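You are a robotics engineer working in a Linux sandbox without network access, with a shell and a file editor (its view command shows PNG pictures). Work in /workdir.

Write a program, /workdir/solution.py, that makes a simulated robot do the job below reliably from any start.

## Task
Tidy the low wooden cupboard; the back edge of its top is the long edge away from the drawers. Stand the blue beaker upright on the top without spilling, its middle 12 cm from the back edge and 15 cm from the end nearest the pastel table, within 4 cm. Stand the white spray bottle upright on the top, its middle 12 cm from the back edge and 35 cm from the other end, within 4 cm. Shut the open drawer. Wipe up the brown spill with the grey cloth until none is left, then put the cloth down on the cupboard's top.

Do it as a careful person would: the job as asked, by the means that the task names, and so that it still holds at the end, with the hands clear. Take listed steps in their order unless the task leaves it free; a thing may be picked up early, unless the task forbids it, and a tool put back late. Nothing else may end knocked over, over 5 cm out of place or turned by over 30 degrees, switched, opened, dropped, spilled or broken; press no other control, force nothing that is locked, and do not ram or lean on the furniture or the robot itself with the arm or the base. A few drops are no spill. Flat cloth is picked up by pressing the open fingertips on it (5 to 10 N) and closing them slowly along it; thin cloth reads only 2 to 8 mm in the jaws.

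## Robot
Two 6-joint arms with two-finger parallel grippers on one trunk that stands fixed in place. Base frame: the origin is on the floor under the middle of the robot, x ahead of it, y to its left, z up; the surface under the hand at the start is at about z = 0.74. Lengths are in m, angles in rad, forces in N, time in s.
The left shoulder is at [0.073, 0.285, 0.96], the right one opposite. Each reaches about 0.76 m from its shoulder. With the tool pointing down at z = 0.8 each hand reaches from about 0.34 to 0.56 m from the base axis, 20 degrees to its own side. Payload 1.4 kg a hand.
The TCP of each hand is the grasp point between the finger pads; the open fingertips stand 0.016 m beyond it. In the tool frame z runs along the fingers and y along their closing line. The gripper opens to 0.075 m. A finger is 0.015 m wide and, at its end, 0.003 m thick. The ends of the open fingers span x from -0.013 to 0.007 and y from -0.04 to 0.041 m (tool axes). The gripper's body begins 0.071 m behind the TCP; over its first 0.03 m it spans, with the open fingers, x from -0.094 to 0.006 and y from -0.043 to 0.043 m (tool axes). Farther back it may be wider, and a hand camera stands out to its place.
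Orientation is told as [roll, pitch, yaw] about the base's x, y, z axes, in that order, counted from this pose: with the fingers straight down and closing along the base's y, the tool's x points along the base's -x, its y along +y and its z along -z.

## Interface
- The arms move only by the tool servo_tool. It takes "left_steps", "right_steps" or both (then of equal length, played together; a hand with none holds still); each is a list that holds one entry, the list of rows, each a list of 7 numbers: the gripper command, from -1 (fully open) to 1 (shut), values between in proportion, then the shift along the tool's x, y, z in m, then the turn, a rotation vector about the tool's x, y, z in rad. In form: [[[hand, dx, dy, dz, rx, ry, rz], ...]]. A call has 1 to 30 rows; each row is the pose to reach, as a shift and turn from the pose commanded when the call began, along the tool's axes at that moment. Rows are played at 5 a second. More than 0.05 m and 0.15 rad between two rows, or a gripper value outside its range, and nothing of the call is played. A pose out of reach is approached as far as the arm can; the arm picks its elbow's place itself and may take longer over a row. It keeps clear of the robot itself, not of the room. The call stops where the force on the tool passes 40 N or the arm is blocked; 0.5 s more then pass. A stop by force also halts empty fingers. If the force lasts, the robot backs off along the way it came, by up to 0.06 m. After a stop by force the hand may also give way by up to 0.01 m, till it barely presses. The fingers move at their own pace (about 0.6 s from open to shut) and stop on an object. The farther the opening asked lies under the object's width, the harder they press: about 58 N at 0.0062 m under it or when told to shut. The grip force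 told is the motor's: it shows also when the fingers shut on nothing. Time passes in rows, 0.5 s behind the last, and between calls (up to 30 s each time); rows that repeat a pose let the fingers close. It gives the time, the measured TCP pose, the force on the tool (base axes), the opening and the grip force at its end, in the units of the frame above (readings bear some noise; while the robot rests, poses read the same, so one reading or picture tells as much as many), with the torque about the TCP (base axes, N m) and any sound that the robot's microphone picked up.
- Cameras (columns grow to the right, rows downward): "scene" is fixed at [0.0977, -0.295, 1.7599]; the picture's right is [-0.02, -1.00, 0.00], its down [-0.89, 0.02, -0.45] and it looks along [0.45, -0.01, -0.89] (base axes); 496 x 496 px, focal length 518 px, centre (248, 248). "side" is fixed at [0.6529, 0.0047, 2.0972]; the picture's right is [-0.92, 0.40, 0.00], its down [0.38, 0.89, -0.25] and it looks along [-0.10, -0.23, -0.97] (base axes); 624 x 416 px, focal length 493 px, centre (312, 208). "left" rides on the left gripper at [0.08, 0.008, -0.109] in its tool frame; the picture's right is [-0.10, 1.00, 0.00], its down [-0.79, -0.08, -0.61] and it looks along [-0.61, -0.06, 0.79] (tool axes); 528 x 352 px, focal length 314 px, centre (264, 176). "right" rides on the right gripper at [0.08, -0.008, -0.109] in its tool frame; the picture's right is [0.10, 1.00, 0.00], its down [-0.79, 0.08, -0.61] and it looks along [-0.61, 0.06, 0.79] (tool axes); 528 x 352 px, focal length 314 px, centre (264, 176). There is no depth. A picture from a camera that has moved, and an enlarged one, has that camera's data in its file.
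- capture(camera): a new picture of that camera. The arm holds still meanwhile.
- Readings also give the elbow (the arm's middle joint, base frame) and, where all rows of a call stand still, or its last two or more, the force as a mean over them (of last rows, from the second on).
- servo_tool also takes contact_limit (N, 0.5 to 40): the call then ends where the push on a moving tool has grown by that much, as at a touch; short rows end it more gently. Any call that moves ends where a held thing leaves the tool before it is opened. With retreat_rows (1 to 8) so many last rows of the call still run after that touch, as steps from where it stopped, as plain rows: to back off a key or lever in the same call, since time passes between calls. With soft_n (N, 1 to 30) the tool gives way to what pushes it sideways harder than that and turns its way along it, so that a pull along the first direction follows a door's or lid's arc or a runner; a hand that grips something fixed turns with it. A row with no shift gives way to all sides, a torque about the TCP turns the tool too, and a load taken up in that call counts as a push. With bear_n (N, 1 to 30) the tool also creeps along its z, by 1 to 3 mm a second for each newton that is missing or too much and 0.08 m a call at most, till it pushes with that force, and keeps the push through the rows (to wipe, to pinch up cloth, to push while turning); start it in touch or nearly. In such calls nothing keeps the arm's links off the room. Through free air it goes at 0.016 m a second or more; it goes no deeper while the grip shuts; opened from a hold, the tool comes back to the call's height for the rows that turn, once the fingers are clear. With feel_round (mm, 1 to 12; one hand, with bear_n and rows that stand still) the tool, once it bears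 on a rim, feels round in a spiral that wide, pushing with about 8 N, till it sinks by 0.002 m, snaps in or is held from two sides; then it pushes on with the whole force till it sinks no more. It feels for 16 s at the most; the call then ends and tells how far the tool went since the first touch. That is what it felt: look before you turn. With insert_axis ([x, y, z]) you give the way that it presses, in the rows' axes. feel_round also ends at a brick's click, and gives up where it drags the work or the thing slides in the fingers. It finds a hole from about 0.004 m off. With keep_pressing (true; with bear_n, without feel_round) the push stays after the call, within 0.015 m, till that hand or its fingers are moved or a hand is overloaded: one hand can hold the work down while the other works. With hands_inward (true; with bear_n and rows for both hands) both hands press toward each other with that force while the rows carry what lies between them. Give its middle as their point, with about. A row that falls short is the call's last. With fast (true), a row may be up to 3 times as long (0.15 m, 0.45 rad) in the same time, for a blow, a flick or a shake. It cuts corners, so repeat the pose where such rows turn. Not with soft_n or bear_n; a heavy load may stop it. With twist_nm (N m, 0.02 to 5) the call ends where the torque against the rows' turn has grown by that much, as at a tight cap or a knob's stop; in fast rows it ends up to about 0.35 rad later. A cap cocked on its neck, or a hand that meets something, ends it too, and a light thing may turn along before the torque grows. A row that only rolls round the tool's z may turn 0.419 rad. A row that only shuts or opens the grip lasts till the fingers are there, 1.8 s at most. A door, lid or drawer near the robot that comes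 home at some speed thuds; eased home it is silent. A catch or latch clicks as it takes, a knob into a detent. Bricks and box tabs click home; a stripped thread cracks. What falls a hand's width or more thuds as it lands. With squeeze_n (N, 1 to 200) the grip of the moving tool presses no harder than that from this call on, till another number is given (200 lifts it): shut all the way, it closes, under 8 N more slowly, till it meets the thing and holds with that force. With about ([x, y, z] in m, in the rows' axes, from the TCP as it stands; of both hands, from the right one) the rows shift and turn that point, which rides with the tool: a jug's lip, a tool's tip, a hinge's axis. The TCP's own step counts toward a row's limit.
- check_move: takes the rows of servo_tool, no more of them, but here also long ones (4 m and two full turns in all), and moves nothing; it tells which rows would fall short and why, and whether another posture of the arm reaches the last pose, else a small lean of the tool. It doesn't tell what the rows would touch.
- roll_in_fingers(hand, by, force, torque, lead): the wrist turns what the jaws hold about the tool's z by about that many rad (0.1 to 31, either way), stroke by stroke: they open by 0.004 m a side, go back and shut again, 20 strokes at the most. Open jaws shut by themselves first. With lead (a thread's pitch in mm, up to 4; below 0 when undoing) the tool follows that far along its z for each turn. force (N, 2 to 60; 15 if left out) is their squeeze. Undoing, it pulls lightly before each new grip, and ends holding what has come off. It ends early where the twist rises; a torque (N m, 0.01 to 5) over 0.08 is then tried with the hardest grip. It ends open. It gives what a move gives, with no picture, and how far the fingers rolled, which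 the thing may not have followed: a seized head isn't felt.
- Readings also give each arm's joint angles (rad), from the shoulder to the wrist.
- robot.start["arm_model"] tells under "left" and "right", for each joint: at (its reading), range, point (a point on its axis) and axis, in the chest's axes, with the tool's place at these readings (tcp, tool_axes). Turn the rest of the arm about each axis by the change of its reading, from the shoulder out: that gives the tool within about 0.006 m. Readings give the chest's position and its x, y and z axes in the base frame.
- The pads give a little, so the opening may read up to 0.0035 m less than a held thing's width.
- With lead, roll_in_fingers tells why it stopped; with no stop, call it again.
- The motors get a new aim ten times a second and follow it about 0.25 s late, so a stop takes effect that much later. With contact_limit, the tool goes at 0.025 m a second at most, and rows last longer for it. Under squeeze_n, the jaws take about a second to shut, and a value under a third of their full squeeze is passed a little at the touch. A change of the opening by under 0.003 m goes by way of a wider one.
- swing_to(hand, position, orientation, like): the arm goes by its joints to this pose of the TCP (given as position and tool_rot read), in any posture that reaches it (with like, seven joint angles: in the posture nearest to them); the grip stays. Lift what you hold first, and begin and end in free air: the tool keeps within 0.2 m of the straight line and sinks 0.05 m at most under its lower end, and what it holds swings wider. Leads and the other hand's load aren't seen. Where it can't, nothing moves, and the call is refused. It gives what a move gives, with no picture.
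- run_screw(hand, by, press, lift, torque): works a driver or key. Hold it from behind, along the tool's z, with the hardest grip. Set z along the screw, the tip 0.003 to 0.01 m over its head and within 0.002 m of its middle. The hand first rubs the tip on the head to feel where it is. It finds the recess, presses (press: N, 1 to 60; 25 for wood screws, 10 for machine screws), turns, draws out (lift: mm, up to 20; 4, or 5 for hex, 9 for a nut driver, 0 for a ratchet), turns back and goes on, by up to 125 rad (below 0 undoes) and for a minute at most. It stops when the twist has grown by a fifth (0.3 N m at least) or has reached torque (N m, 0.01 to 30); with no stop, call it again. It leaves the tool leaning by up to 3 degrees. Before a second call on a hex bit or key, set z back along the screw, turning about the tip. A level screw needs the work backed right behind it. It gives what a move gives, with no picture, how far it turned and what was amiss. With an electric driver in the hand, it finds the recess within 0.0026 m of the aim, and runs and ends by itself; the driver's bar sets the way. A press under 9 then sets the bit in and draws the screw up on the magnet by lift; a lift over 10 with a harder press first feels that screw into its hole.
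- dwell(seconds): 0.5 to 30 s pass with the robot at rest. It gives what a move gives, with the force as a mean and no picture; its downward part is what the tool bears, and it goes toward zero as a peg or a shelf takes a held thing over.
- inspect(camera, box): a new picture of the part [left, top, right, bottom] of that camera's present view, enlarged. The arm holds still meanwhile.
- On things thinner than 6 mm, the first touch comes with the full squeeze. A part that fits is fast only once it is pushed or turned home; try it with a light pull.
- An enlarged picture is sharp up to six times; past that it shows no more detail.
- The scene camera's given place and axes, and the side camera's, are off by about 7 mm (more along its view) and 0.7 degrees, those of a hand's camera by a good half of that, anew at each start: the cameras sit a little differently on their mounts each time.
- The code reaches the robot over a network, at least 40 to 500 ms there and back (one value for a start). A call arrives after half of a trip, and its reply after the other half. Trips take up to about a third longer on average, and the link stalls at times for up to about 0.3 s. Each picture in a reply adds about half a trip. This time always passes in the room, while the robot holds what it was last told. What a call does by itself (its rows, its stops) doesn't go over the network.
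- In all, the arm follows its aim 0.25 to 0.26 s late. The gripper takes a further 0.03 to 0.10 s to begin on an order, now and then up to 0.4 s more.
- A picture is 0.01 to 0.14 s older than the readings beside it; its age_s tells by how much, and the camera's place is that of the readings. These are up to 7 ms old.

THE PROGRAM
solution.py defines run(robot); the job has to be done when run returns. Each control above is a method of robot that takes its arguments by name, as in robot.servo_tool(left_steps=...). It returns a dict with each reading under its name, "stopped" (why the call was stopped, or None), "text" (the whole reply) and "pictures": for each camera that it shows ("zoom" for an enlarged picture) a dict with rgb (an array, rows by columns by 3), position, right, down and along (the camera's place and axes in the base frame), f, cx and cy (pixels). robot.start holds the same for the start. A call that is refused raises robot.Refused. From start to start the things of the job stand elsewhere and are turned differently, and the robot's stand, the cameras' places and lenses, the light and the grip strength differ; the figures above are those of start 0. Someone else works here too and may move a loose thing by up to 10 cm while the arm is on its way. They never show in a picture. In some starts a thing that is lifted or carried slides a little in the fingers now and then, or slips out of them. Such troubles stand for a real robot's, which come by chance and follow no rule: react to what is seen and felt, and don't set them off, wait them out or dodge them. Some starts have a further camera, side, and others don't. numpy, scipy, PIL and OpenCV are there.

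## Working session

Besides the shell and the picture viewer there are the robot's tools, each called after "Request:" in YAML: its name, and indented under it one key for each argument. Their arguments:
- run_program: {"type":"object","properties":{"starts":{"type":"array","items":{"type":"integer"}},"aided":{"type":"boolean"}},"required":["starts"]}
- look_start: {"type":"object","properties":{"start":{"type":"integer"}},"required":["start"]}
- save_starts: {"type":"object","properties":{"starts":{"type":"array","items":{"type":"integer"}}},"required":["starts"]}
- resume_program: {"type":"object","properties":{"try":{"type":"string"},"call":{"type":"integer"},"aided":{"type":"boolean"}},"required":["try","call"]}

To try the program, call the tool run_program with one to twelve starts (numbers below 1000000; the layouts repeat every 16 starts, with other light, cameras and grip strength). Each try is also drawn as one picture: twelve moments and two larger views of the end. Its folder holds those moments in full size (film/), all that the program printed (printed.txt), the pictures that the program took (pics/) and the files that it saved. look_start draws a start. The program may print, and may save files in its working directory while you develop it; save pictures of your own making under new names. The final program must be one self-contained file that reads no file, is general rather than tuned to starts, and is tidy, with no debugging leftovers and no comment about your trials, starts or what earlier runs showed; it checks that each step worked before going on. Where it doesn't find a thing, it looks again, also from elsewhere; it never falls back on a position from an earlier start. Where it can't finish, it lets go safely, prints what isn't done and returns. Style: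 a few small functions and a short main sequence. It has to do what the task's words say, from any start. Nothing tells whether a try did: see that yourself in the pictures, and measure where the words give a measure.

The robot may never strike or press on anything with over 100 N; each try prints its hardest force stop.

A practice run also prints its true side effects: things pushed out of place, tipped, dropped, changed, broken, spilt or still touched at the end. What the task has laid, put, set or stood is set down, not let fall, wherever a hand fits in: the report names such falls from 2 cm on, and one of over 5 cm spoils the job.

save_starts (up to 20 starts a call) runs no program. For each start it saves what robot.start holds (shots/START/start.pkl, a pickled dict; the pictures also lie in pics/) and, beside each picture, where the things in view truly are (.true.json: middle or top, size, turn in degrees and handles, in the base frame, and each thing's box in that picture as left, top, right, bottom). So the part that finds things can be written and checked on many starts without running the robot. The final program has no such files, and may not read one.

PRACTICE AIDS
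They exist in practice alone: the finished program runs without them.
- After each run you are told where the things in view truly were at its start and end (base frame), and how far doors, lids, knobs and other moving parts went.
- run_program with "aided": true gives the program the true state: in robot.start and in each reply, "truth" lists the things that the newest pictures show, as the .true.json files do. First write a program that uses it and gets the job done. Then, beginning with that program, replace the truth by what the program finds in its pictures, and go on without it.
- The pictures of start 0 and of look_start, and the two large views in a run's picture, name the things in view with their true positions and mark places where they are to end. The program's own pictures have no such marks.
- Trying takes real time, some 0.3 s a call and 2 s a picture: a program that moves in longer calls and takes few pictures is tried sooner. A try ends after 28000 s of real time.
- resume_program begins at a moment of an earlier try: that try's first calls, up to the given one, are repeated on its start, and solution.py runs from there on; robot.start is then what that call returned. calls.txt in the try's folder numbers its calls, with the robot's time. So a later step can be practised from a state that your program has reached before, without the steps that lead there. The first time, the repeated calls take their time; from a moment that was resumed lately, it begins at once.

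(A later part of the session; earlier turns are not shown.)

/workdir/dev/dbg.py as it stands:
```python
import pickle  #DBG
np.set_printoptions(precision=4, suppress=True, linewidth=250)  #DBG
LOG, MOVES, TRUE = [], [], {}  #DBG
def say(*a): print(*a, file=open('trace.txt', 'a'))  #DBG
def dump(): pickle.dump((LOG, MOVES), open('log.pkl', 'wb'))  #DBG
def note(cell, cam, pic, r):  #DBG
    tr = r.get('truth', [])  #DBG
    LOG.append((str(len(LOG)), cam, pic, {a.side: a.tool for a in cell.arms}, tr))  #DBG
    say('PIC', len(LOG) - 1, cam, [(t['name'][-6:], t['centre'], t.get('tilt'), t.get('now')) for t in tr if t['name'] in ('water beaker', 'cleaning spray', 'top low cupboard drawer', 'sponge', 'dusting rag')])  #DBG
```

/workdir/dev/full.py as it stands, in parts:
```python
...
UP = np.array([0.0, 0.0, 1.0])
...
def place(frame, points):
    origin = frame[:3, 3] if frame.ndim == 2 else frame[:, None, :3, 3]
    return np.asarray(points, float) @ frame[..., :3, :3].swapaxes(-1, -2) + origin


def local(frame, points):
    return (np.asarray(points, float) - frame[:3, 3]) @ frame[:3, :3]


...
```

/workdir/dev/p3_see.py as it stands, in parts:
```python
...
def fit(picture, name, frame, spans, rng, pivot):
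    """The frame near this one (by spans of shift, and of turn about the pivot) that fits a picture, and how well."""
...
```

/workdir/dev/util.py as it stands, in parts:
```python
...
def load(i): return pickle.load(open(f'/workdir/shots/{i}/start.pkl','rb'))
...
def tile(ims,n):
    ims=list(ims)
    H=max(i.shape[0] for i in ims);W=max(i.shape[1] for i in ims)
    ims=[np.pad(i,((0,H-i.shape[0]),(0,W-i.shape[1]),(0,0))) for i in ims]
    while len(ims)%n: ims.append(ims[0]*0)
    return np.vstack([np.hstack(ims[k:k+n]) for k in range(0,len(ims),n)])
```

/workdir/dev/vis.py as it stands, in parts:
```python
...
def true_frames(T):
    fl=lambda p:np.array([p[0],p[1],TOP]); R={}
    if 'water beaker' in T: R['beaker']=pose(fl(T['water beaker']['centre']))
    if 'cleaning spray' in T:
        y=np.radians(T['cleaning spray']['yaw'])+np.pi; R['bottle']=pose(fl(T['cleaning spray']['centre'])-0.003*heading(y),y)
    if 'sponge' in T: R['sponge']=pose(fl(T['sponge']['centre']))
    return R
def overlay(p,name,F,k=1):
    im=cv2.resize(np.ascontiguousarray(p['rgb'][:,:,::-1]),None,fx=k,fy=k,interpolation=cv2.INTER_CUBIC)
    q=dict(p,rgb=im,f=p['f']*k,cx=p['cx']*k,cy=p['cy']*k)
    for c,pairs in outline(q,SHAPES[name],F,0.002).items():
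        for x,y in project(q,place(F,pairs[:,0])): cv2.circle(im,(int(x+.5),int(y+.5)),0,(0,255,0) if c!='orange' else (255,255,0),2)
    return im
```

View /workdir/dev/v.png

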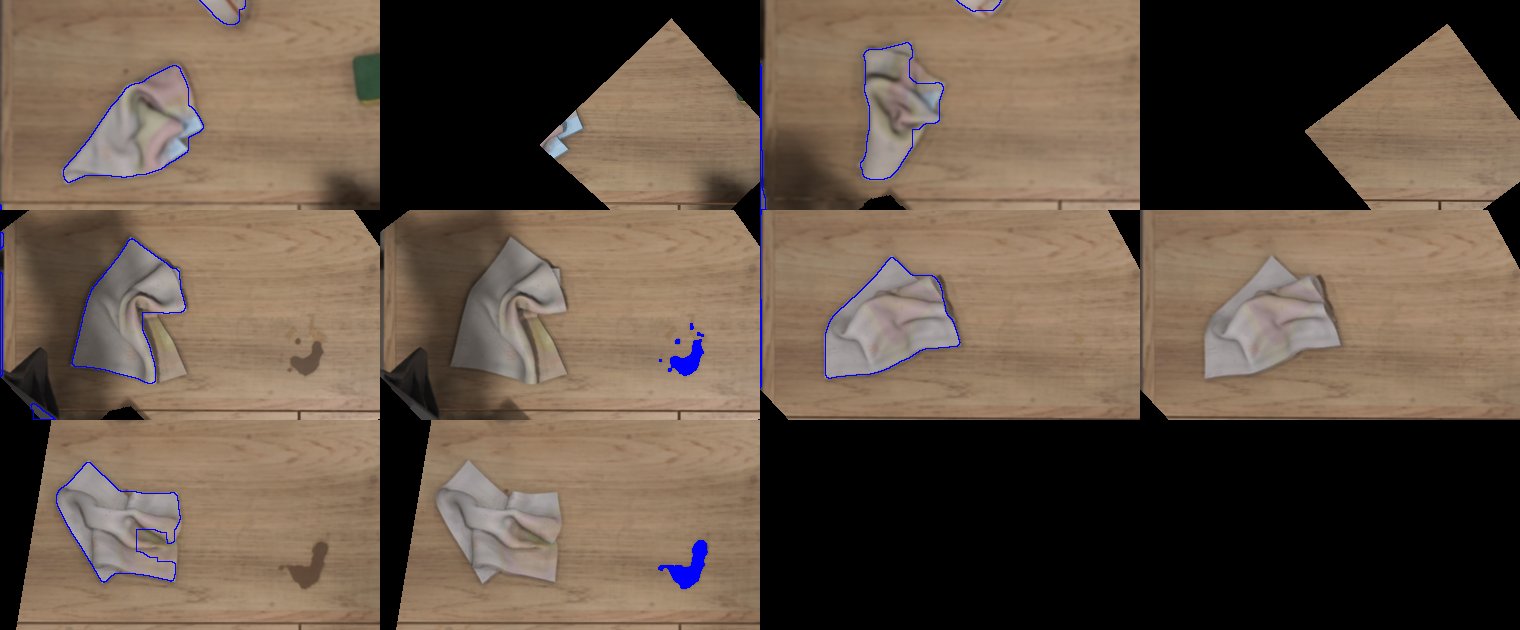

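Request:
run_program:
  starts: [2,4,6,7,9,10,11,14]
  aided: true

```text
start 2: the program ran to its end; ended at 303 s after 130 calls; force stops 0; side effects: none; picture: runs/031_start2/film.png
truly, at the start (base frame, m): water beaker middle [0.509, -0.489, 0.805], turned -16.0 degrees; low cupboard top top [0.576, -0.293, 0.74], turned -135.0 degrees; cleaning spray middle [0.794, -0.265, 0.875], turned -9.0 degrees; top low cupboard drawer middle [0.442, -0.159, 0.355], slid to 0.1 (shut 0.0, open 0.365); dusting rag middle [0.708, -0.031, 0.743]; lid middle [0.006, -0.701, 0.877], turned -135.0 degrees; sponge middle [0.342, -0.465, 0.756]; spare rice jar middle [0.006, -0.701, 0.807], turned -135.0 degrees; white dish middle [-0.156, -0.693, 0.747], turned -135.0 degrees
truly, at the end (base frame, m): water beaker middle [0.445, -0.582, 0.805], turned -36.0 degrees; low cupboard top top [0.576, -0.293, 0.74], turned -135.0 degrees; cleaning spray middle [0.711, -0.301, 0.875], turned -3.0 degrees; top low cupboard drawer middle [0.513, -0.23, 0.355], slid to -0.0 (shut 0.0, open 0.365); dusting rag middle [0.673, -0.087, 0.751]; lid middle [0.006, -0.701, 0.877], turned -135.0 degrees; spare rice jar middle [0.006, -0.701, 0.807], turned -135.0 degrees; white dish middle [-0.156, -0.693, 0.747], turned -135.0 degrees
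truly, parts that move: top low cupboard drawer slides from 0 (shut) to 365 (open) mm: 100 at the start, -0 to 100 on the way, -0 at the end; cleaning spray trigger turns from 0 (shut) to 20 (open) degrees: -0 at the start, -0 to -0 on the way, -0 at the end; right low cupboard door turns from 0 (shut) to 108 (open) degrees: 0 at the start, 0 to 0 on the way, 0 at the end; left low cupboard door turns from 0 (shut) to 108 (open) degrees: 0 at the start, 0 to 0 on the way, 0 at the end

start 4: the program ran to its end; ended at 280 s after 124 calls; force stops 0; side effects: none; picture: runs/031_start4/film.png
truly, at the start (base frame, m): water beaker middle [0.174, -0.652, 0.805], turned 43.0 degrees; low cupboard top top [0.3, -0.515, 0.74], turned -180.0 degrees; cleaning spray middle [0.544, -0.632, 0.875], turned -139.0 degrees; top low cupboard drawer middle [0.3, -0.325, 0.355], slid to 0.1 (shut 0.0, open 0.365); dusting rag middle [0.578, -0.422, 0.743]; sponge middle [0.017, -0.47, 0.756]
truly, at the end (base frame, m): water beaker middle [-0.001, -0.618, 0.805], turned 12.0 degrees; low cupboard top top [0.3, -0.515, 0.74], turned -180.0 degrees; cleaning spray middle [0.393, -0.614, 0.875], turned -115.0 degrees; top low cupboard drawer middle [0.3, -0.425, 0.355], slid to -0.0 (shut 0.0, open 0.365); dusting rag middle [0.569, -0.447, 0.754]; sponge middle [0.017, -0.47, 0.756]; cleaning spray trigger middle [0.408, -0.581, 0.965], turned to -0.0 degrees (shut 0.0, open 20.0)
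truly, parts that move: top low cupboard drawer slides from 0 (shut) to 365 (open) mm: 100 at the start, -0 to 100 on the way, -0 at the end; right low cupboard door turns from 0 (shut) to 108 (open) degrees: 0 at the start, 0 to 0 on the way, 0 at the end; cleaning spray trigger turns from 0 (shut) to 20 (open) degrees: -0 at the start, -0 to -0 on the way, -0 at the end; left low cupboard door turns from 0 (shut) to 108 (open) degrees: 0 at the start, 0 to 0 on the way, 0 at the end; bottom low cupboard drawer slides from 0 (shut) to 365 (open) mm: 0 at the start, 0 to 0 on the way, 0 at the end

start 6: the program ran to its end; ended at 344 s after 124 calls; force stops 0; side effects: none; picture: runs/031_start6/film.png
truly, at the start (base frame, m): water beaker middle [0.251, -0.696, 0.805], turned -136.0 degrees; low cupboard top top [0.3, -0.515, 0.74], turned -180.0 degrees; cleaning spray middle [0.59, -0.638, 0.875], turned 19.0 degrees; top low cupboard drawer middle [0.3, -0.325, 0.355], slid to 0.1 (shut 0.0, open 0.365); dusting rag middle [0.578, -0.422, 0.743]; sponge middle [0.185, -0.47, 0.756]
truly, at the end (base frame, m): water beaker middle [0.02, -0.624, 0.805], turned 177.0 degrees; low cupboard top top [0.3, -0.515, 0.74], turned -180.0 degrees; cleaning spray middle [0.59, -0.638, 0.875], turned 19.0 degrees; top low cupboard drawer middle [0.3, -0.425, 0.355], slid to -0.0 (shut 0.0, open 0.365); dusting rag middle [0.556, -0.468, 0.755]; sponge middle [0.185, -0.47, 0.756]
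truly, parts that move: top low cupboard drawer slides from 0 (shut) to 365 (open) mm: 100 at the start, -0 to 100 on the way, -0 at the end; cleaning spray trigger turns from 0 (shut) to 20 (open) degrees: -0 at the start, -0 to -0 on the way, -0 at the end; right low cupboard door turns from 0 (shut) to 108 (open) degrees: 0 at the start, 0 to 0 on the way, 0 at the end; left low cupboard door turns from 0 (shut) to 108 (open) degrees: 0 at the start, 0 to 0 on the way, 0 at the end; bottom low cupboard drawer slides from 0 (shut) to 365 (open) mm: 0 at the start, 0 to 0 on the way, 0 at the end
Trouble: the bottle is not where it was
Trouble: the bottle is not where it was
Trouble: the bottle is not where it was
Trouble: the bottle is not where it was
Trouble: the bottle is not where it was
Not done: stand the spray bottle at its place

start 7: the program ran to its end; ended at 269 s after 123 calls; force stops 0; side effects: none; picture: runs/031_start7/film.png
truly, at the start (base frame, m): water beaker middle [0.764, 0.42, 0.805], turned -134.0 degrees; low cupboard top top [0.506, 0.435, 0.74], turned -45.0 degrees; cleaning spray middle [0.387, 0.731, 0.875], turned 9.0 degrees; top low cupboard drawer middle [0.371, 0.301, 0.355], slid to 0.1 (shut 0.0, open 0.365); dusting rag middle [0.243, 0.566, 0.743]; cleaning spray trigger middle [0.351, 0.726, 0.965], turned to -0.0 degrees (shut 0.0, open 20.0); left low cupboard door middle [0.181, 0.425, 0.61], turned to 0.0 degrees (shut 0.0, open 108.0); sponge middle [0.592, 0.238, 0.756]; right low cupboard door middle [0.496, 0.11, 0.61], turned to 0.0 degrees (shut 0.0, open 108.0)
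truly, at the end (base frame, m): water beaker middle [0.798, 0.285, 0.805], turned -161.0 degrees; low cupboard top top [0.506, 0.435, 0.74], turned -45.0 degrees; cleaning spray middle [0.51, 0.573, 0.875], turned 31.0 degrees; top low cupboard drawer middle [0.442, 0.371, 0.355], slid to -0.0 (shut 0.0, open 0.365); dusting rag middle [0.271, 0.559, 0.756]
truly, parts that move: top low cupboard drawer slides from 0 (shut) to 365 (open) mm: 100 at the start, -0 to 100 on the way, -0 at the end; cleaning spray trigger turns from 0 (shut) to 20 (open) degrees: -0 at the start, -0 to -0 on the way, -0 at the end; left low cupboard door turns from 0 (shut) to 108 (open) degrees: 0 at the start, 0 to 0 on the way, 0 at the end; right low cupboard door turns from 0 (shut) to 108 (open) degrees: 0 at the start, 0 to 0 on the way, 0 at the end

start 9: the program ran to its end; ended at 296 s after 137 calls; force stops 0; side effects: none; picture: runs/031_start9/film.png
truly, at the start (base frame, m): water beaker middle [0.698, 0.416, 0.805], turned -33.0 degrees; low cupboard top top [0.505, 0.435, 0.74], turned -45.0 degrees; cleaning spray middle [0.312, 0.791, 0.875], turned -60.0 degrees; top low cupboard drawer middle [0.371, 0.301, 0.355], slid to 0.1 (shut 0.0, open 0.365); dusting rag middle [0.243, 0.566, 0.743]; sponge middle [0.583, 0.294, 0.756]; left low cupboard door middle [0.181, 0.425, 0.61], turned to 0.0 degrees (shut 0.0, open 108.0); right low cupboard door middle [0.496, 0.11, 0.61], turned to 0.0 degrees (shut 0.0, open 108.0)
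truly, at the end (base frame, m): water beaker middle [0.782, 0.299, 0.805], turned -39.0 degrees; low cupboard top top [0.505, 0.435, 0.74], turned -45.0 degrees; cleaning spray middle [0.513, 0.579, 0.875], turned -101.0 degrees; top low cupboard drawer middle [0.442, 0.371, 0.355], slid to -0.0 (shut 0.0, open 0.365); dusting rag middle [0.285, 0.542, 0.752]
truly, parts that move: top low cupboard drawer slides from 0 (shut) to 365 (open) mm: 100 at the start, -0 to 100 on the way, -0 at the end; left low cupboard door turns from 0 (shut) to 108 (open) degrees: 0 at the start, 0 to 0 on the way, 0 at the end; right low cupboard door turns from 0 (shut) to 108 (open) degrees: 0 at the start, 0 to 0 on the way, 0 at the end; cleaning spray trigger turns from 0 (shut) to 20 (open) degrees: -0 at the start, -0 to -0 on the way, -0 at the end

start 10: the program ran to its end; ended at 285 s after 126 calls; force stops 0; side effects: none; picture: runs/031_start10/film.png
truly, at the start (base frame, m): water beaker middle [0.631, -0.565, 0.805], turned -62.0 degrees; low cupboard top top [0.506, -0.435, 0.74], turned -135.0 degrees; cleaning spray middle [0.772, -0.385, 0.875], turned 63.0 degrees; top low cupboard drawer middle [0.371, -0.301, 0.355], slid to 0.1 (shut 0.0, open 0.365); dusting rag middle [0.637, -0.173, 0.743]; sponge middle [0.366, -0.511, 0.756]; right low cupboard door middle [0.181, -0.425, 0.61], turned to 0.0 degrees (shut 0.0, open 108.0)
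truly, at the end (base frame, m): water beaker middle [0.381, -0.717, 0.805], turned -93.0 degrees; low cupboard top top [0.506, -0.435, 0.74], turned -135.0 degrees; cleaning spray middle [0.666, -0.435, 0.875], turned 103.0 degrees; top low cupboard drawer middle [0.442, -0.371, 0.355], slid to -0.0 (shut 0.0, open 0.365); dusting rag middle [0.613, -0.219, 0.755]
truly, parts that move: top low cupboard drawer slides from 0 (shut) to 365 (open) mm: 100 at the start, -0 to 100 on the way, -0 at the end; right low cupboard door turns from 0 (shut) to 108 (open) degrees: 0 at the start, 0 to 0 on the way, 0 at the end; cleaning spray trigger turns from 0 (shut) to 20 (open) degrees: -0 at the start, -0 to -0 on the way, -0 at the end; left low cupboard door turns from 0 (shut) to 108 (open) degrees: 0 at the start, 0 to 0 on the way, 0 at the end

start 11: the program ran to its end; ended at 279 s after 127 calls; force stops 0; side effects: none; picture: runs/031_start11/film.png
truly, at the start (base frame, m): water beaker middle [0.419, -0.567, 0.805], turned 52.0 degrees; low cupboard top top [0.506, -0.435, 0.74], turned -135.0 degrees; cleaning spray middle [0.772, -0.265, 0.875], turned -132.0 degrees; top low cupboard drawer middle [0.371, -0.301, 0.355], slid to 0.1 (shut 0.0, open 0.365); dusting rag middle [0.637, -0.173, 0.743]; sponge middle [0.273, -0.604, 0.756]; lid middle [-0.065, -0.843, 0.877], turned -135.0 degrees; right low cupboard door middle [0.181, -0.425, 0.61], turned to 0.0 degrees (shut 0.0, open 108.0); spare rice jar middle [-0.065, -0.843, 0.807], turned -135.0 degrees
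truly, at the end (base frame, m): water beaker middle [0.367, -0.72, 0.805], turned 32.0 degrees; low cupboard top top [0.506, -0.435, 0.74], turned -135.0 degrees; cleaning spray middle [0.652, -0.422, 0.875], turned 173.0 degrees; top low cupboard drawer middle [0.441, -0.371, 0.355], slid to 0.001 (shut 0.0, open 0.365); dusting rag middle [0.625, -0.195, 0.75]; lid middle [-0.065, -0.843, 0.877], turned -135.0 degrees
truly, parts that move: top low cupboard drawer slides from 0 (shut) to 365 (open) mm: 100 at the start, 1 to 100 on the way, 1 at the end; right low cupboard door turns from 0 (shut) to 108 (open) degrees: 0 at the start, 0 to 0 on the way, 0 at the end; cleaning spray trigger turns from 0 (shut) to 20 (open) degrees: -0 at the start, -0 to -0 on the way, -0 at the end; left low cupboard door turns from 0 (shut) to 108 (open) degrees: 0 at the start, 0 to 0 on the way, 0 at the end

start 14: the program ran to its end; ended at 331 s after 140 calls; force stops 0; side effects: none; picture: runs/031_start14/film.png
truly, at the start (base frame, m): water beaker middle [0.157, -0.627, 0.805], turned 105.0 degrees; low cupboard top top [0.3, -0.515, 0.74], turned -180.0 degrees; cleaning spray middle [0.698, -0.602, 0.875], turned -131.0 degrees; top low cupboard drawer middle [0.3, -0.325, 0.355], slid to 0.1 (shut 0.0, open 0.365); dusting rag middle [0.578, -0.422, 0.743]; sponge middle [0.055, -0.47, 0.756]
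truly, at the end (base frame, m): water beaker middle [0.002, -0.619, 0.805], turned 74.0 degrees; low cupboard top top [0.3, -0.515, 0.74], turned -180.0 degrees; cleaning spray middle [0.411, -0.604, 0.875], turned -178.0 degrees; top low cupboard drawer middle [0.3, -0.425, 0.355], slid to -0.0 (shut 0.0, open 0.365); dusting rag middle [0.562, -0.454, 0.753]
truly, parts that move: top low cupboard drawer slides from 0 (shut) to 365 (open) mm: 100 at the start, -0 to 100 on the way, -0 at the end; right low cupboard door turns from 0 (shut) to 108 (open) degrees: 0 at the start, 0 to 0 on the way, 0 at the end; cleaning spray trigger turns from 0 (shut) to 20 (open) degrees: -0 at the start, -0 to -0 on the way, -0 at the end; left low cupboard door turns from 0 (shut) to 108 (open) degrees: 0 at the start, 0 to 0 on the way, 0 at the end; bottom low cupboard drawer slides from 0 (shut) to 365 (open) mm: 0 at the start, 0 to 0 on the way, 0 at the end
Trouble: the bottle is not in the fingers
```

```bash
cd /workdir/dev; python rep.py 031
```

```text
2 (2) | beaker[-118,-18] s0.69[-4,4,1] s0.54[-2,2,2] beaker[-5,5] | bottle[-85,27] s0.34[-13,2,8] s0.33[-1,1,-2] bottle[0,-8] | CLICK | stains 0 
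4 (4) | beaker[-173,34] s0.7[-8,4,4] s0.55[0,0,-1] beaker[-1,-1] | bottle[-141,13] s0.29[10,-9,-1] s0.33[-5,2,1] bottle[11,-5] | CLICK | stains 0 
6 (6) | beaker[-247,77] s0.64[-2,-25,15] s0.7[0,4,-4] beaker[-18,4] | bottle[-190,14] s0.15[-20,19,-10] !!the bottle is not where it was!! bottle[-190,14] s0.15[10,29,12] !!the bottle is not where it was!! bottle[-190,14] s0.13[10,33,14] !!the bottle is not where it was!! bottle[-190,14] s0.13[10,33,15] !!the bottle is not where it was!! bottle[-190,14] s0.16[4,27,8] !!the bottle is not where it was!! bottle[-190,14] | <row 3 (right hand): the arm was blocked (hand on something o> <row 21 (right hand): the arm was blocked (hand on something > CLICK | stains 0 1
7 (7) | beaker[-106,69] s0.76[-39,16,-4] s0.5[42,-9,-4] beaker[12,-5] | bottle[-193,22] s0.36[-2,-2,-6] s0.39[2,1,1] bottle[6,-5] | CLICK | <row 21 (left hand): the held thing left the tool; the comman> stains 0 
9 (9) | beaker[-152,18] s0.74[-10,-2,5] s0.58[-6,0,1] beaker[-9,-4] | bottle[-288,7] s0.37[18,12,6] s0.38[-4,-5,-1] bottle[2,-2] | CLICK | stains 0 
10 (10) | beaker[-294,73] s0.65[3,-22,21] s0.78[-2,-3,-5] beaker[-15,8] | bottle[-118,43] s0.47[-8,11,4] s0.47[0,-2,-1] bottle[-9,4] | CLICK | stains 0 
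11 (11) | beaker[-149,-73] s0.65[15,-4,0] s0.66[-4,-3,2] beaker[-4,2] | bottle[-201,-36] s0.32[3,8,-3] s0.28[1,-1,2] bottle[-9,-13] | CLICK | stains 0 
14 (14) | beaker[-156,7] s0.71[1,15,-3] s0.69[0,-2,1] beaker[-1,0] | bottle[-294,-20] s0.29[11,-10,-1] s0.29[-5,1,2] !!the bottle is not in the fingers!! bottle[-294,-20] s0.3[5,-3,-1] s0.3[-4,5,1] bottle[-6,-20] | CLICK | stains 0 
```

View /workdir/dev/v.png

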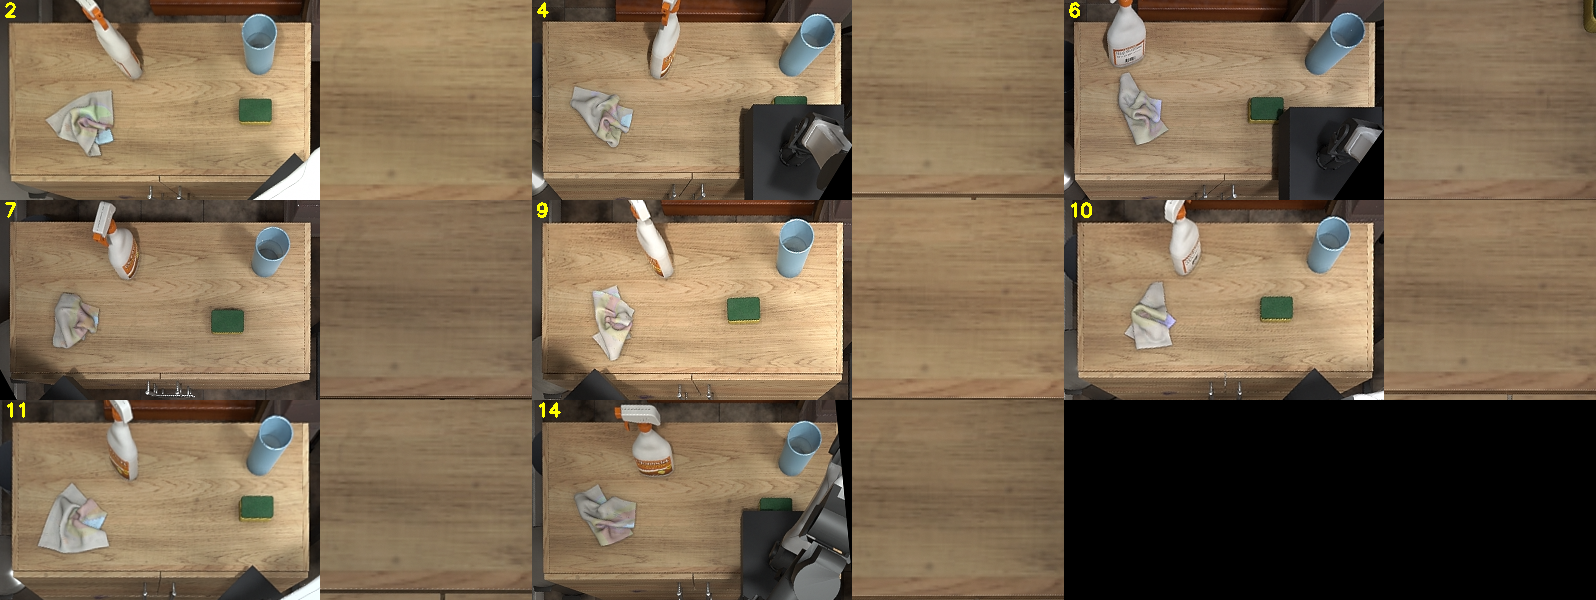

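```bash
cd /workdir/dev; cat > t_s.py <<'EOF'
exec(open('vis.py').read())
rng=np.random.default_rng(0); ims=[]
for spec in sys.argv[1:]:
  f,n,ks=spec.split(':'); LOG=pickle.load(open(f'/workdir/runs/{f}/log.pkl','rb'))[0]
  for k in map(int,ks.split(',')):
    T={}
    for l in LOG[:k+1]: T.update({t['name']:t for t in l[4]})
    F=true_frames(T)[n]; piv=F[:3,3]+(0.12 if n=='beaker' else 0.16)*UP; p=LOG[k][2]
    G,m=fit(p,n,F,[.04,.04,.04,.12,.12,0.2],rng,piv)
    d=place(G,local(F,piv))-piv; r=Rotation.from_matrix(G[:3,:3]@F[:3,:3].T).as_rotvec()
    print(f,k,round(m,3),(1000*d).round(),np.degrees(r).round(1)); ims.append(overlay(p,n,G))
cv2.imwrite('v.png',tile(ims,3))
EOF
for s in 6 7 14; do grep -E "^PIC" ../runs/031_start$s/trace.txt | awk '{printf "%s:%s ",$2,$3}'; echo; done
grep -n -B3 -A3 "blocked" ../runs/031_start6/trace.txt | cut -c1-330 | sed 's/  */ /g'
grep -n -B8 "TROUBLE" ../runs/031_start14/trace.txt | cut -c1-200 | sed 's/  */ /g'; grep "plan bottle right" ../runs/031_start14/trace.txt | cut -c1-130
python t_s.py 031_start6:bottle:8,10 031_start7:beaker:2,4 031_start14:bottle:11,12
```

```text
0:scene 1:scene 2:right 3:scene 4:right 5:right 6:right 7:scene 8:scene 9:right 10:scene 11:right 12:scene 13:right 14:scene 15:right 16:scene 17:right 18:scene 19:scene 20:scene 21:scene 22:scene 23:scene 24:zoom 25:scene 
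0:scene 1:scene 2:left 3:scene 4:left 5:left 6:left 7:scene 8:scene 9:left 10:scene 11:left 12:left 13:left 14:scene 15:scene 16:scene 17:scene 18:scene 19:scene 20:zoom 21:scene 
0:scene 1:scene 2:right 3:scene 4:right 5:right 6:right 7:scene 8:scene 9:right 10:scene 11:right 12:right 13:scene 14:right 15:scene 16:right 17:right 18:right 19:scene 20:scene 21:scene 22:scene 23:scene 24:scene 25:zoom 26:scene 
118- r 3 t 220.5 [0.4462, -0.152, 0.4661] err [-5. 14. -4.] F [-0.9, 13.2, -2.2] gap 0.0 q [ 0.62 1.86 0.93 0.27 -0.86 0.85] lag [ 55. -18. -85. -66. 132. 46.] 
119- r 3 t 221.9 [0.4455, -0.153, 0.4657] err [-6. 13. -4.] F [-0.2, 14.3, -2.1] gap 0.0 q [ 0.62 1.86 0.93 0.28 -0.86 0.85] lag [ 70. -25. -99. -94. 165. 57.] 
120- r 3 t 223.2 [0.4441, -0.1553, 0.4648] err [-7. 10. -5.] F [-1.0, 16.7, -2.0] gap 0.0 q [ 0.62 1.86 0.94 0.28 -0.86 0.85] lag [ 82. -36. -102. -131. 199. 67.] 
121: r 3 t 225.1 [0.4506, -0.159, 0.4637] err [-1. 10. -6.] F [-3.5, -3.0, 5.7] gap 0.0 q [ 0.6 1.85 0.95 0.24 -0.84 0.84] lag [ 80. -53. -99. -198. 260. 78.] stopped in row 3 (right hand): the arm was blocked (hand on something outside); the commanded pose is now the measured one ['stops so far: 1', 'stopped in r
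122: r 21 t 230.5 [0.4443, -0.1895, 0.4664] err [ -7. -16. -3.] F [-3.3, -1.6, 5.4] gap 0.0 q [ 0.56 1.84 1.03 0.2 -0.91 0.84] lag [ 68. -77. -38. -261. 228. 92.] stopped in row 21 (right hand): the arm was blocked (hand on something outside); the commanded pose is now the measured one ['stops so far: 2', 'stoppe
123- r 20 t 235.5 [0.429, -0.2343, 0.468] err [-23. -31. -1.] F [3.8, 16.8, -6.6] gap 0.0 q [ 0.51 1.86 1.06 0.23 -0.99 0.78] lag [ 68. -55. -28. -186. 173. 84.] ['stops so far: 2']
124- r 4 t 237.0 [0.4289, -0.2581, 0.4691] err [-24. -9. 0.] F [-2.7, 21.9, -0.7] gap 0.0 q [ 0.45 1.85 1.1 0.18 -1. 0.7 ] lag [ 105. -67. 10. -174. 199. 90.] ['heard: click', 'stops so far: 2']
125- r 4 t 238.5 [0.4292, -0.2494, 0.4717] err [0. 9. 3.] F [0.6, -0.9, 2.5] gap 0.0 q [ 0.48 1.82 1.16 0.1 -0.99 0.71] lag [ 11. -16. 2. -29. 1. 10.] ['stops so far: 2']
61- r 7 t 108.8 [0.7071, -0.6044, 0.9192] err [-0. 1. 15.] F [-9.3, 3.6, 1.9] gap 0.0752 q [-0.42 1.09 1.23 -0.78 -0.07 0. ] lag [ 2. -17. 1. 2. -4. -3.] 
62- r 1 t 109.8 [0.7078, -0.6049, 0.9074] err [0. 1. 3.] F [-2.6, 1.2, 2.0] gap 0.0752 q [-0.42 1.12 1.22 -0.77 -0.07 0. ] lag [ 3. -15. -2. 5. -2. -3.] 
63- r 1 t 110.7 [0.7076, -0.6056, 0.9053] err [ 0. -0. 1.] F [-9.4, 3.1, 3.5] gap 0.0752 q [-0.42 1.12 1.22 -0.76 -0.07 0. ] lag [ 4. -16. -3. 8. -4. -3.] 
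64-PIC 12 right [('beaker', [0.002, -0.619, 0.805], 0, None), (' spray', [0.698, -0.602, 0.875], 0, None), ('drawer', [0.3, -0.325, 0.355], None, 0.1), ('ng rag', [0.578, -0.422, 0.743], None, None)]
65- r 1 t 112.6 [0.7088, -0.6065, 0.9116] err [ 1. -1. 7.] F [-6.0, 3.7, 2.1] gap 0.0369 q [-0.43 1.12 1.21 -0.78 -0.07 0. ] lag [ 2. -14. -8. -12. -0. 0.] 
66- r 1 t 114.0 [0.7096, -0.6078, 0.9173] err [ 1. -1. 6.] F [0.8, 0.3, -1.0] gap 0.0317 q [-0.43 1.12 1.21 -0.8 -0.06 0.01] lag [ 1. -15. -5. -9. -0. 0.] 
67- r 1 t 115.6 [0.7089, -0.6081, 0.9134] err [ 0. -2. 2.] F [-3.6, 1.3, 0.5] gap 0.0752 q [-0.43 1.12 1.21 -0.78 -0.06 0.01] lag [ 0. -13. -5. 5. -0. 0.] 
68- r 6 t 117.5 [0.6475, -0.5779, 0.8966] err [ 0. -3. -15.] F [4.9, -2.0, -1.6] gap 0.0752 q [-0.43 0.93 1.67 -1.02 -0.07 0.01] lag [ -3. 15. -17. 20. 4. -1.] 
69:TROUBLE the bottle is not in the fingers
plan bottle right 0.0502 [-0.0802 -0.5617  0.0008  1.5452  0.014   0.1571] gap [0.0528] room [0.0626] elbow [2.07 1.76 1.28 1.28 1
plan bottle right 0.0517 [-0.0525 -0.6556  0.      1.5741  0.0145  0.1585] gap [0.0513] room [0.0596] elbow [2.01 1.69 1.17 1.18 1
plan bottle right 0.0518 [-0.0523 -0.6368  0.0005  1.5716  0.0144  0.1584] gap [0.0513] room [0.0602] elbow [2.04 1.72 1.22 1.22 1
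plan bottle right 0.0509 [-0.054  -0.655   0.004   1.5713  0.0144  0.1582] gap [0.0515] room [0.06] elbow [2.03 1.72 1.21 1.21 1.9
plan bottle right 0.0519 [-0.0612 -0.641   0.001   1.5754  0.0146  0.1585] gap [0.0513] room [0.0592] elbow [2.   1.68 1.16 1.16 1
plan bottle right 0.0516 [-0.073  -0.5887  0.0002  1.5622  0.0142  0.1581] gap [0.0517] room [0.0613] elbow [2.03 1.71 1.2  1.2  1
031_start6 8 0.359 [ 1. -3. -1.] [-0.8 -1.3  1.4]
031_start6 10 0.359 [ 1. -3. -2.] [-0.8 -1.2  1.4]
031_start7 2 0.743 [-25.   6.  -7.] [-0.   2.8  0.8]
031_start7 4 0.586 [ 3.  2. -8.] [-0.   1.9 -2.2]
031_start14 11 0.283 [12. -2. -2.] [1.6 0.  2.7]
031_start14 12 0.137 [19. -0.  5.] [ 2.  -1.5  3.8]
```

View /workdir/dev/v.png

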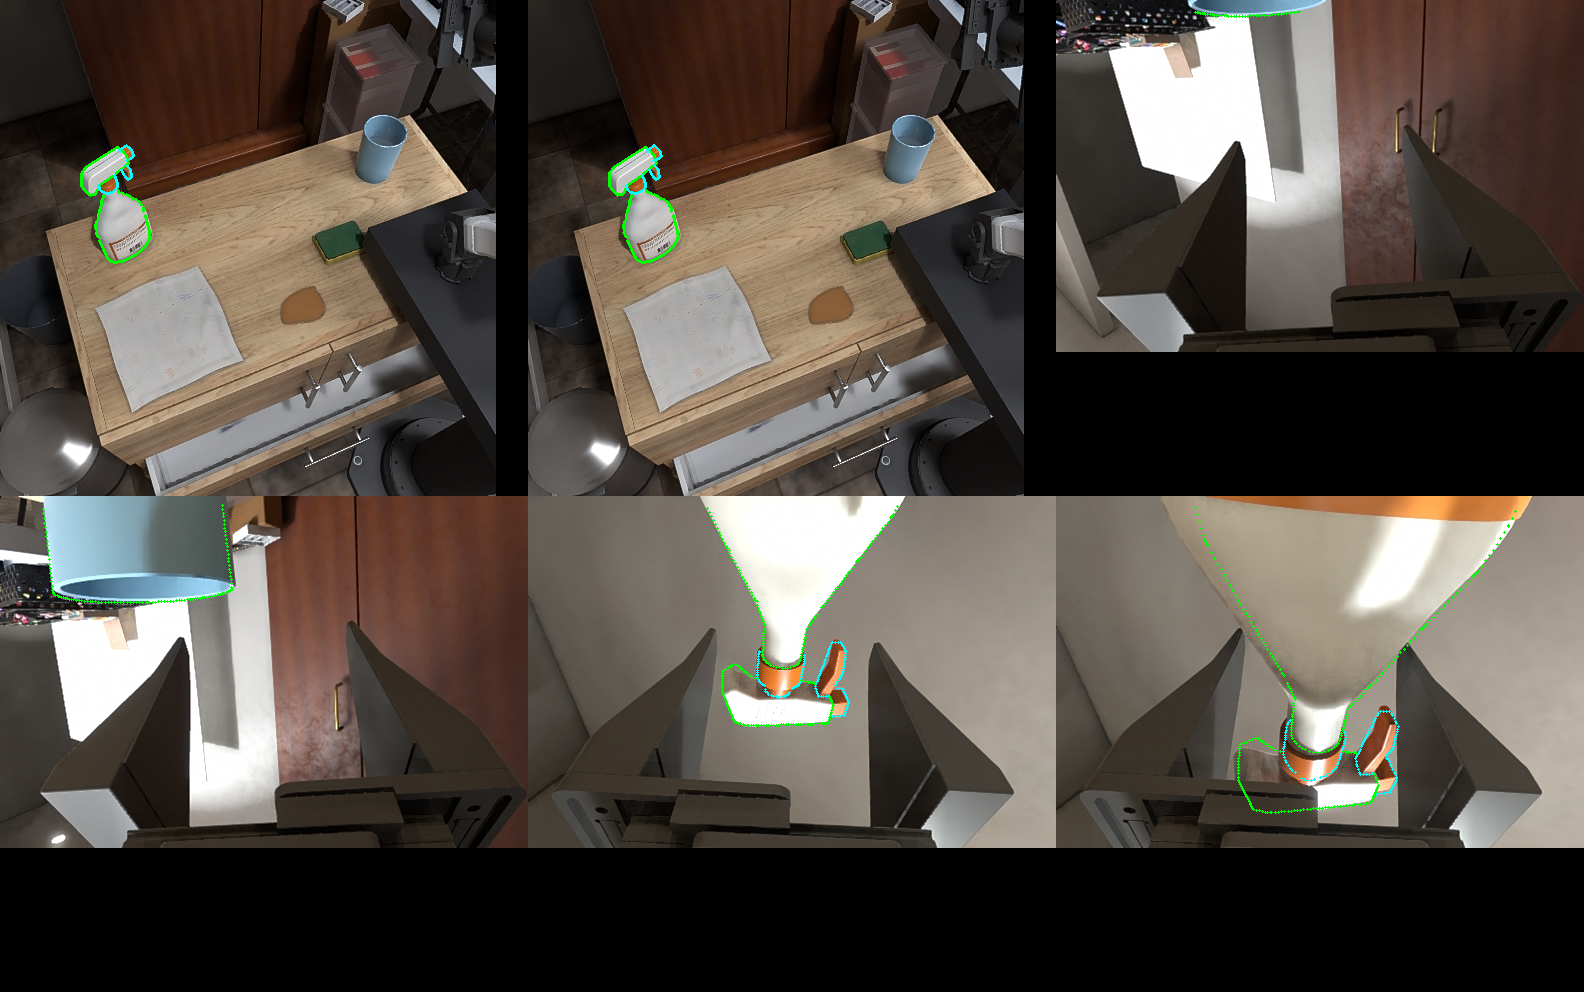

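```bash
cd /workdir; ls; ls dev; wc -l dev/p*.py solution.py; cat dev/build.sh; cat dev/dbg.py
```

```text
dev
pics
runs
shots
solution.py
start0
a.txt
aid.py
b.txt
build.sh
cat.py
core0.py
dbg.py
dr.py
ed.py
exp1.py
exp10.py
exp11.py
exp12.py
exp2.py
exp3.py
exp4.py
exp5.py
exp6.py
exp7.py
exp8.py
exp9.py
fake.py
feas.py
full.py
k1.py
k2.py
k3.py
keep.pkl
keep2.pkl
log.pkl
m1.png
m2.png
m3.png
mk16.py
mont.py
old2_p1.py
old2_p2.py
old2_p3.py
old2_p4.py
old_p1.py
old_p2.py
p1_model.py
p2_arm.py
p3_see.py
p4_look.py
p5_steps.py
pnp.py
rep.py
showlog.py
t_c.py
t_dr.py
t_flat.py
t_hand.py
t_plan.py
t_rect.py
t_s.py
t_shape.py
t_sp.py
t_top.py
t_whole.py
truth.py
util.py
v.png
v2.png
vis.py
   219 dev/p1_model.py
   193 dev/p2_arm.py
   219 dev/p3_see.py
    96 dev/p4_look.py
   353 dev/p5_steps.py
    40 dev/pnp.py
  1089 solution.py
  2209 total
cd /workdir/dev
cat p1_model.py p2_arm.py p3_see.py p4_look.py p5_steps.py > full.py
if [ "$1" = final ]; then grep -v '#DBG' full.py | cat -s > /dev/null; python - <<'PY'
import re
s=''.join(l for l in open('full.py') if '#DBG' not in l)
s=re.sub(r'\n{4,}','\n\n\n',s)
open('../solution.py','w').write(s)
PY
else cat full.py dbg.py $1 > ../solution.py; fi
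import pickle  #DBG
np.set_printoptions(precision=4, suppress=True, linewidth=250)  #DBG
LOG, MOVES, TRUE = [], [], {}  #DBG
def say(*a): print(*a, file=open('trace.txt', 'a'))  #DBG
def dump(): pickle.dump((LOG, MOVES), open('log.pkl', 'wb'))  #DBG
def note(cell, cam, pic, r):  #DBG
    tr = r.get('truth', [])  #DBG
    LOG.append((str(len(LOG)), cam, pic, {a.side: a.tool for a in cell.arms}, tr))  #DBG
    say('PIC', len(LOG) - 1, cam, [(t['name'][-6:], t['centre'], t.get('tilt'), t.get('now')) for t in tr if t['name'] in ('water beaker', 'cleaning spray', 'top low cupboard drawer', 'sponge', 'dusting rag')])  #DBG
```

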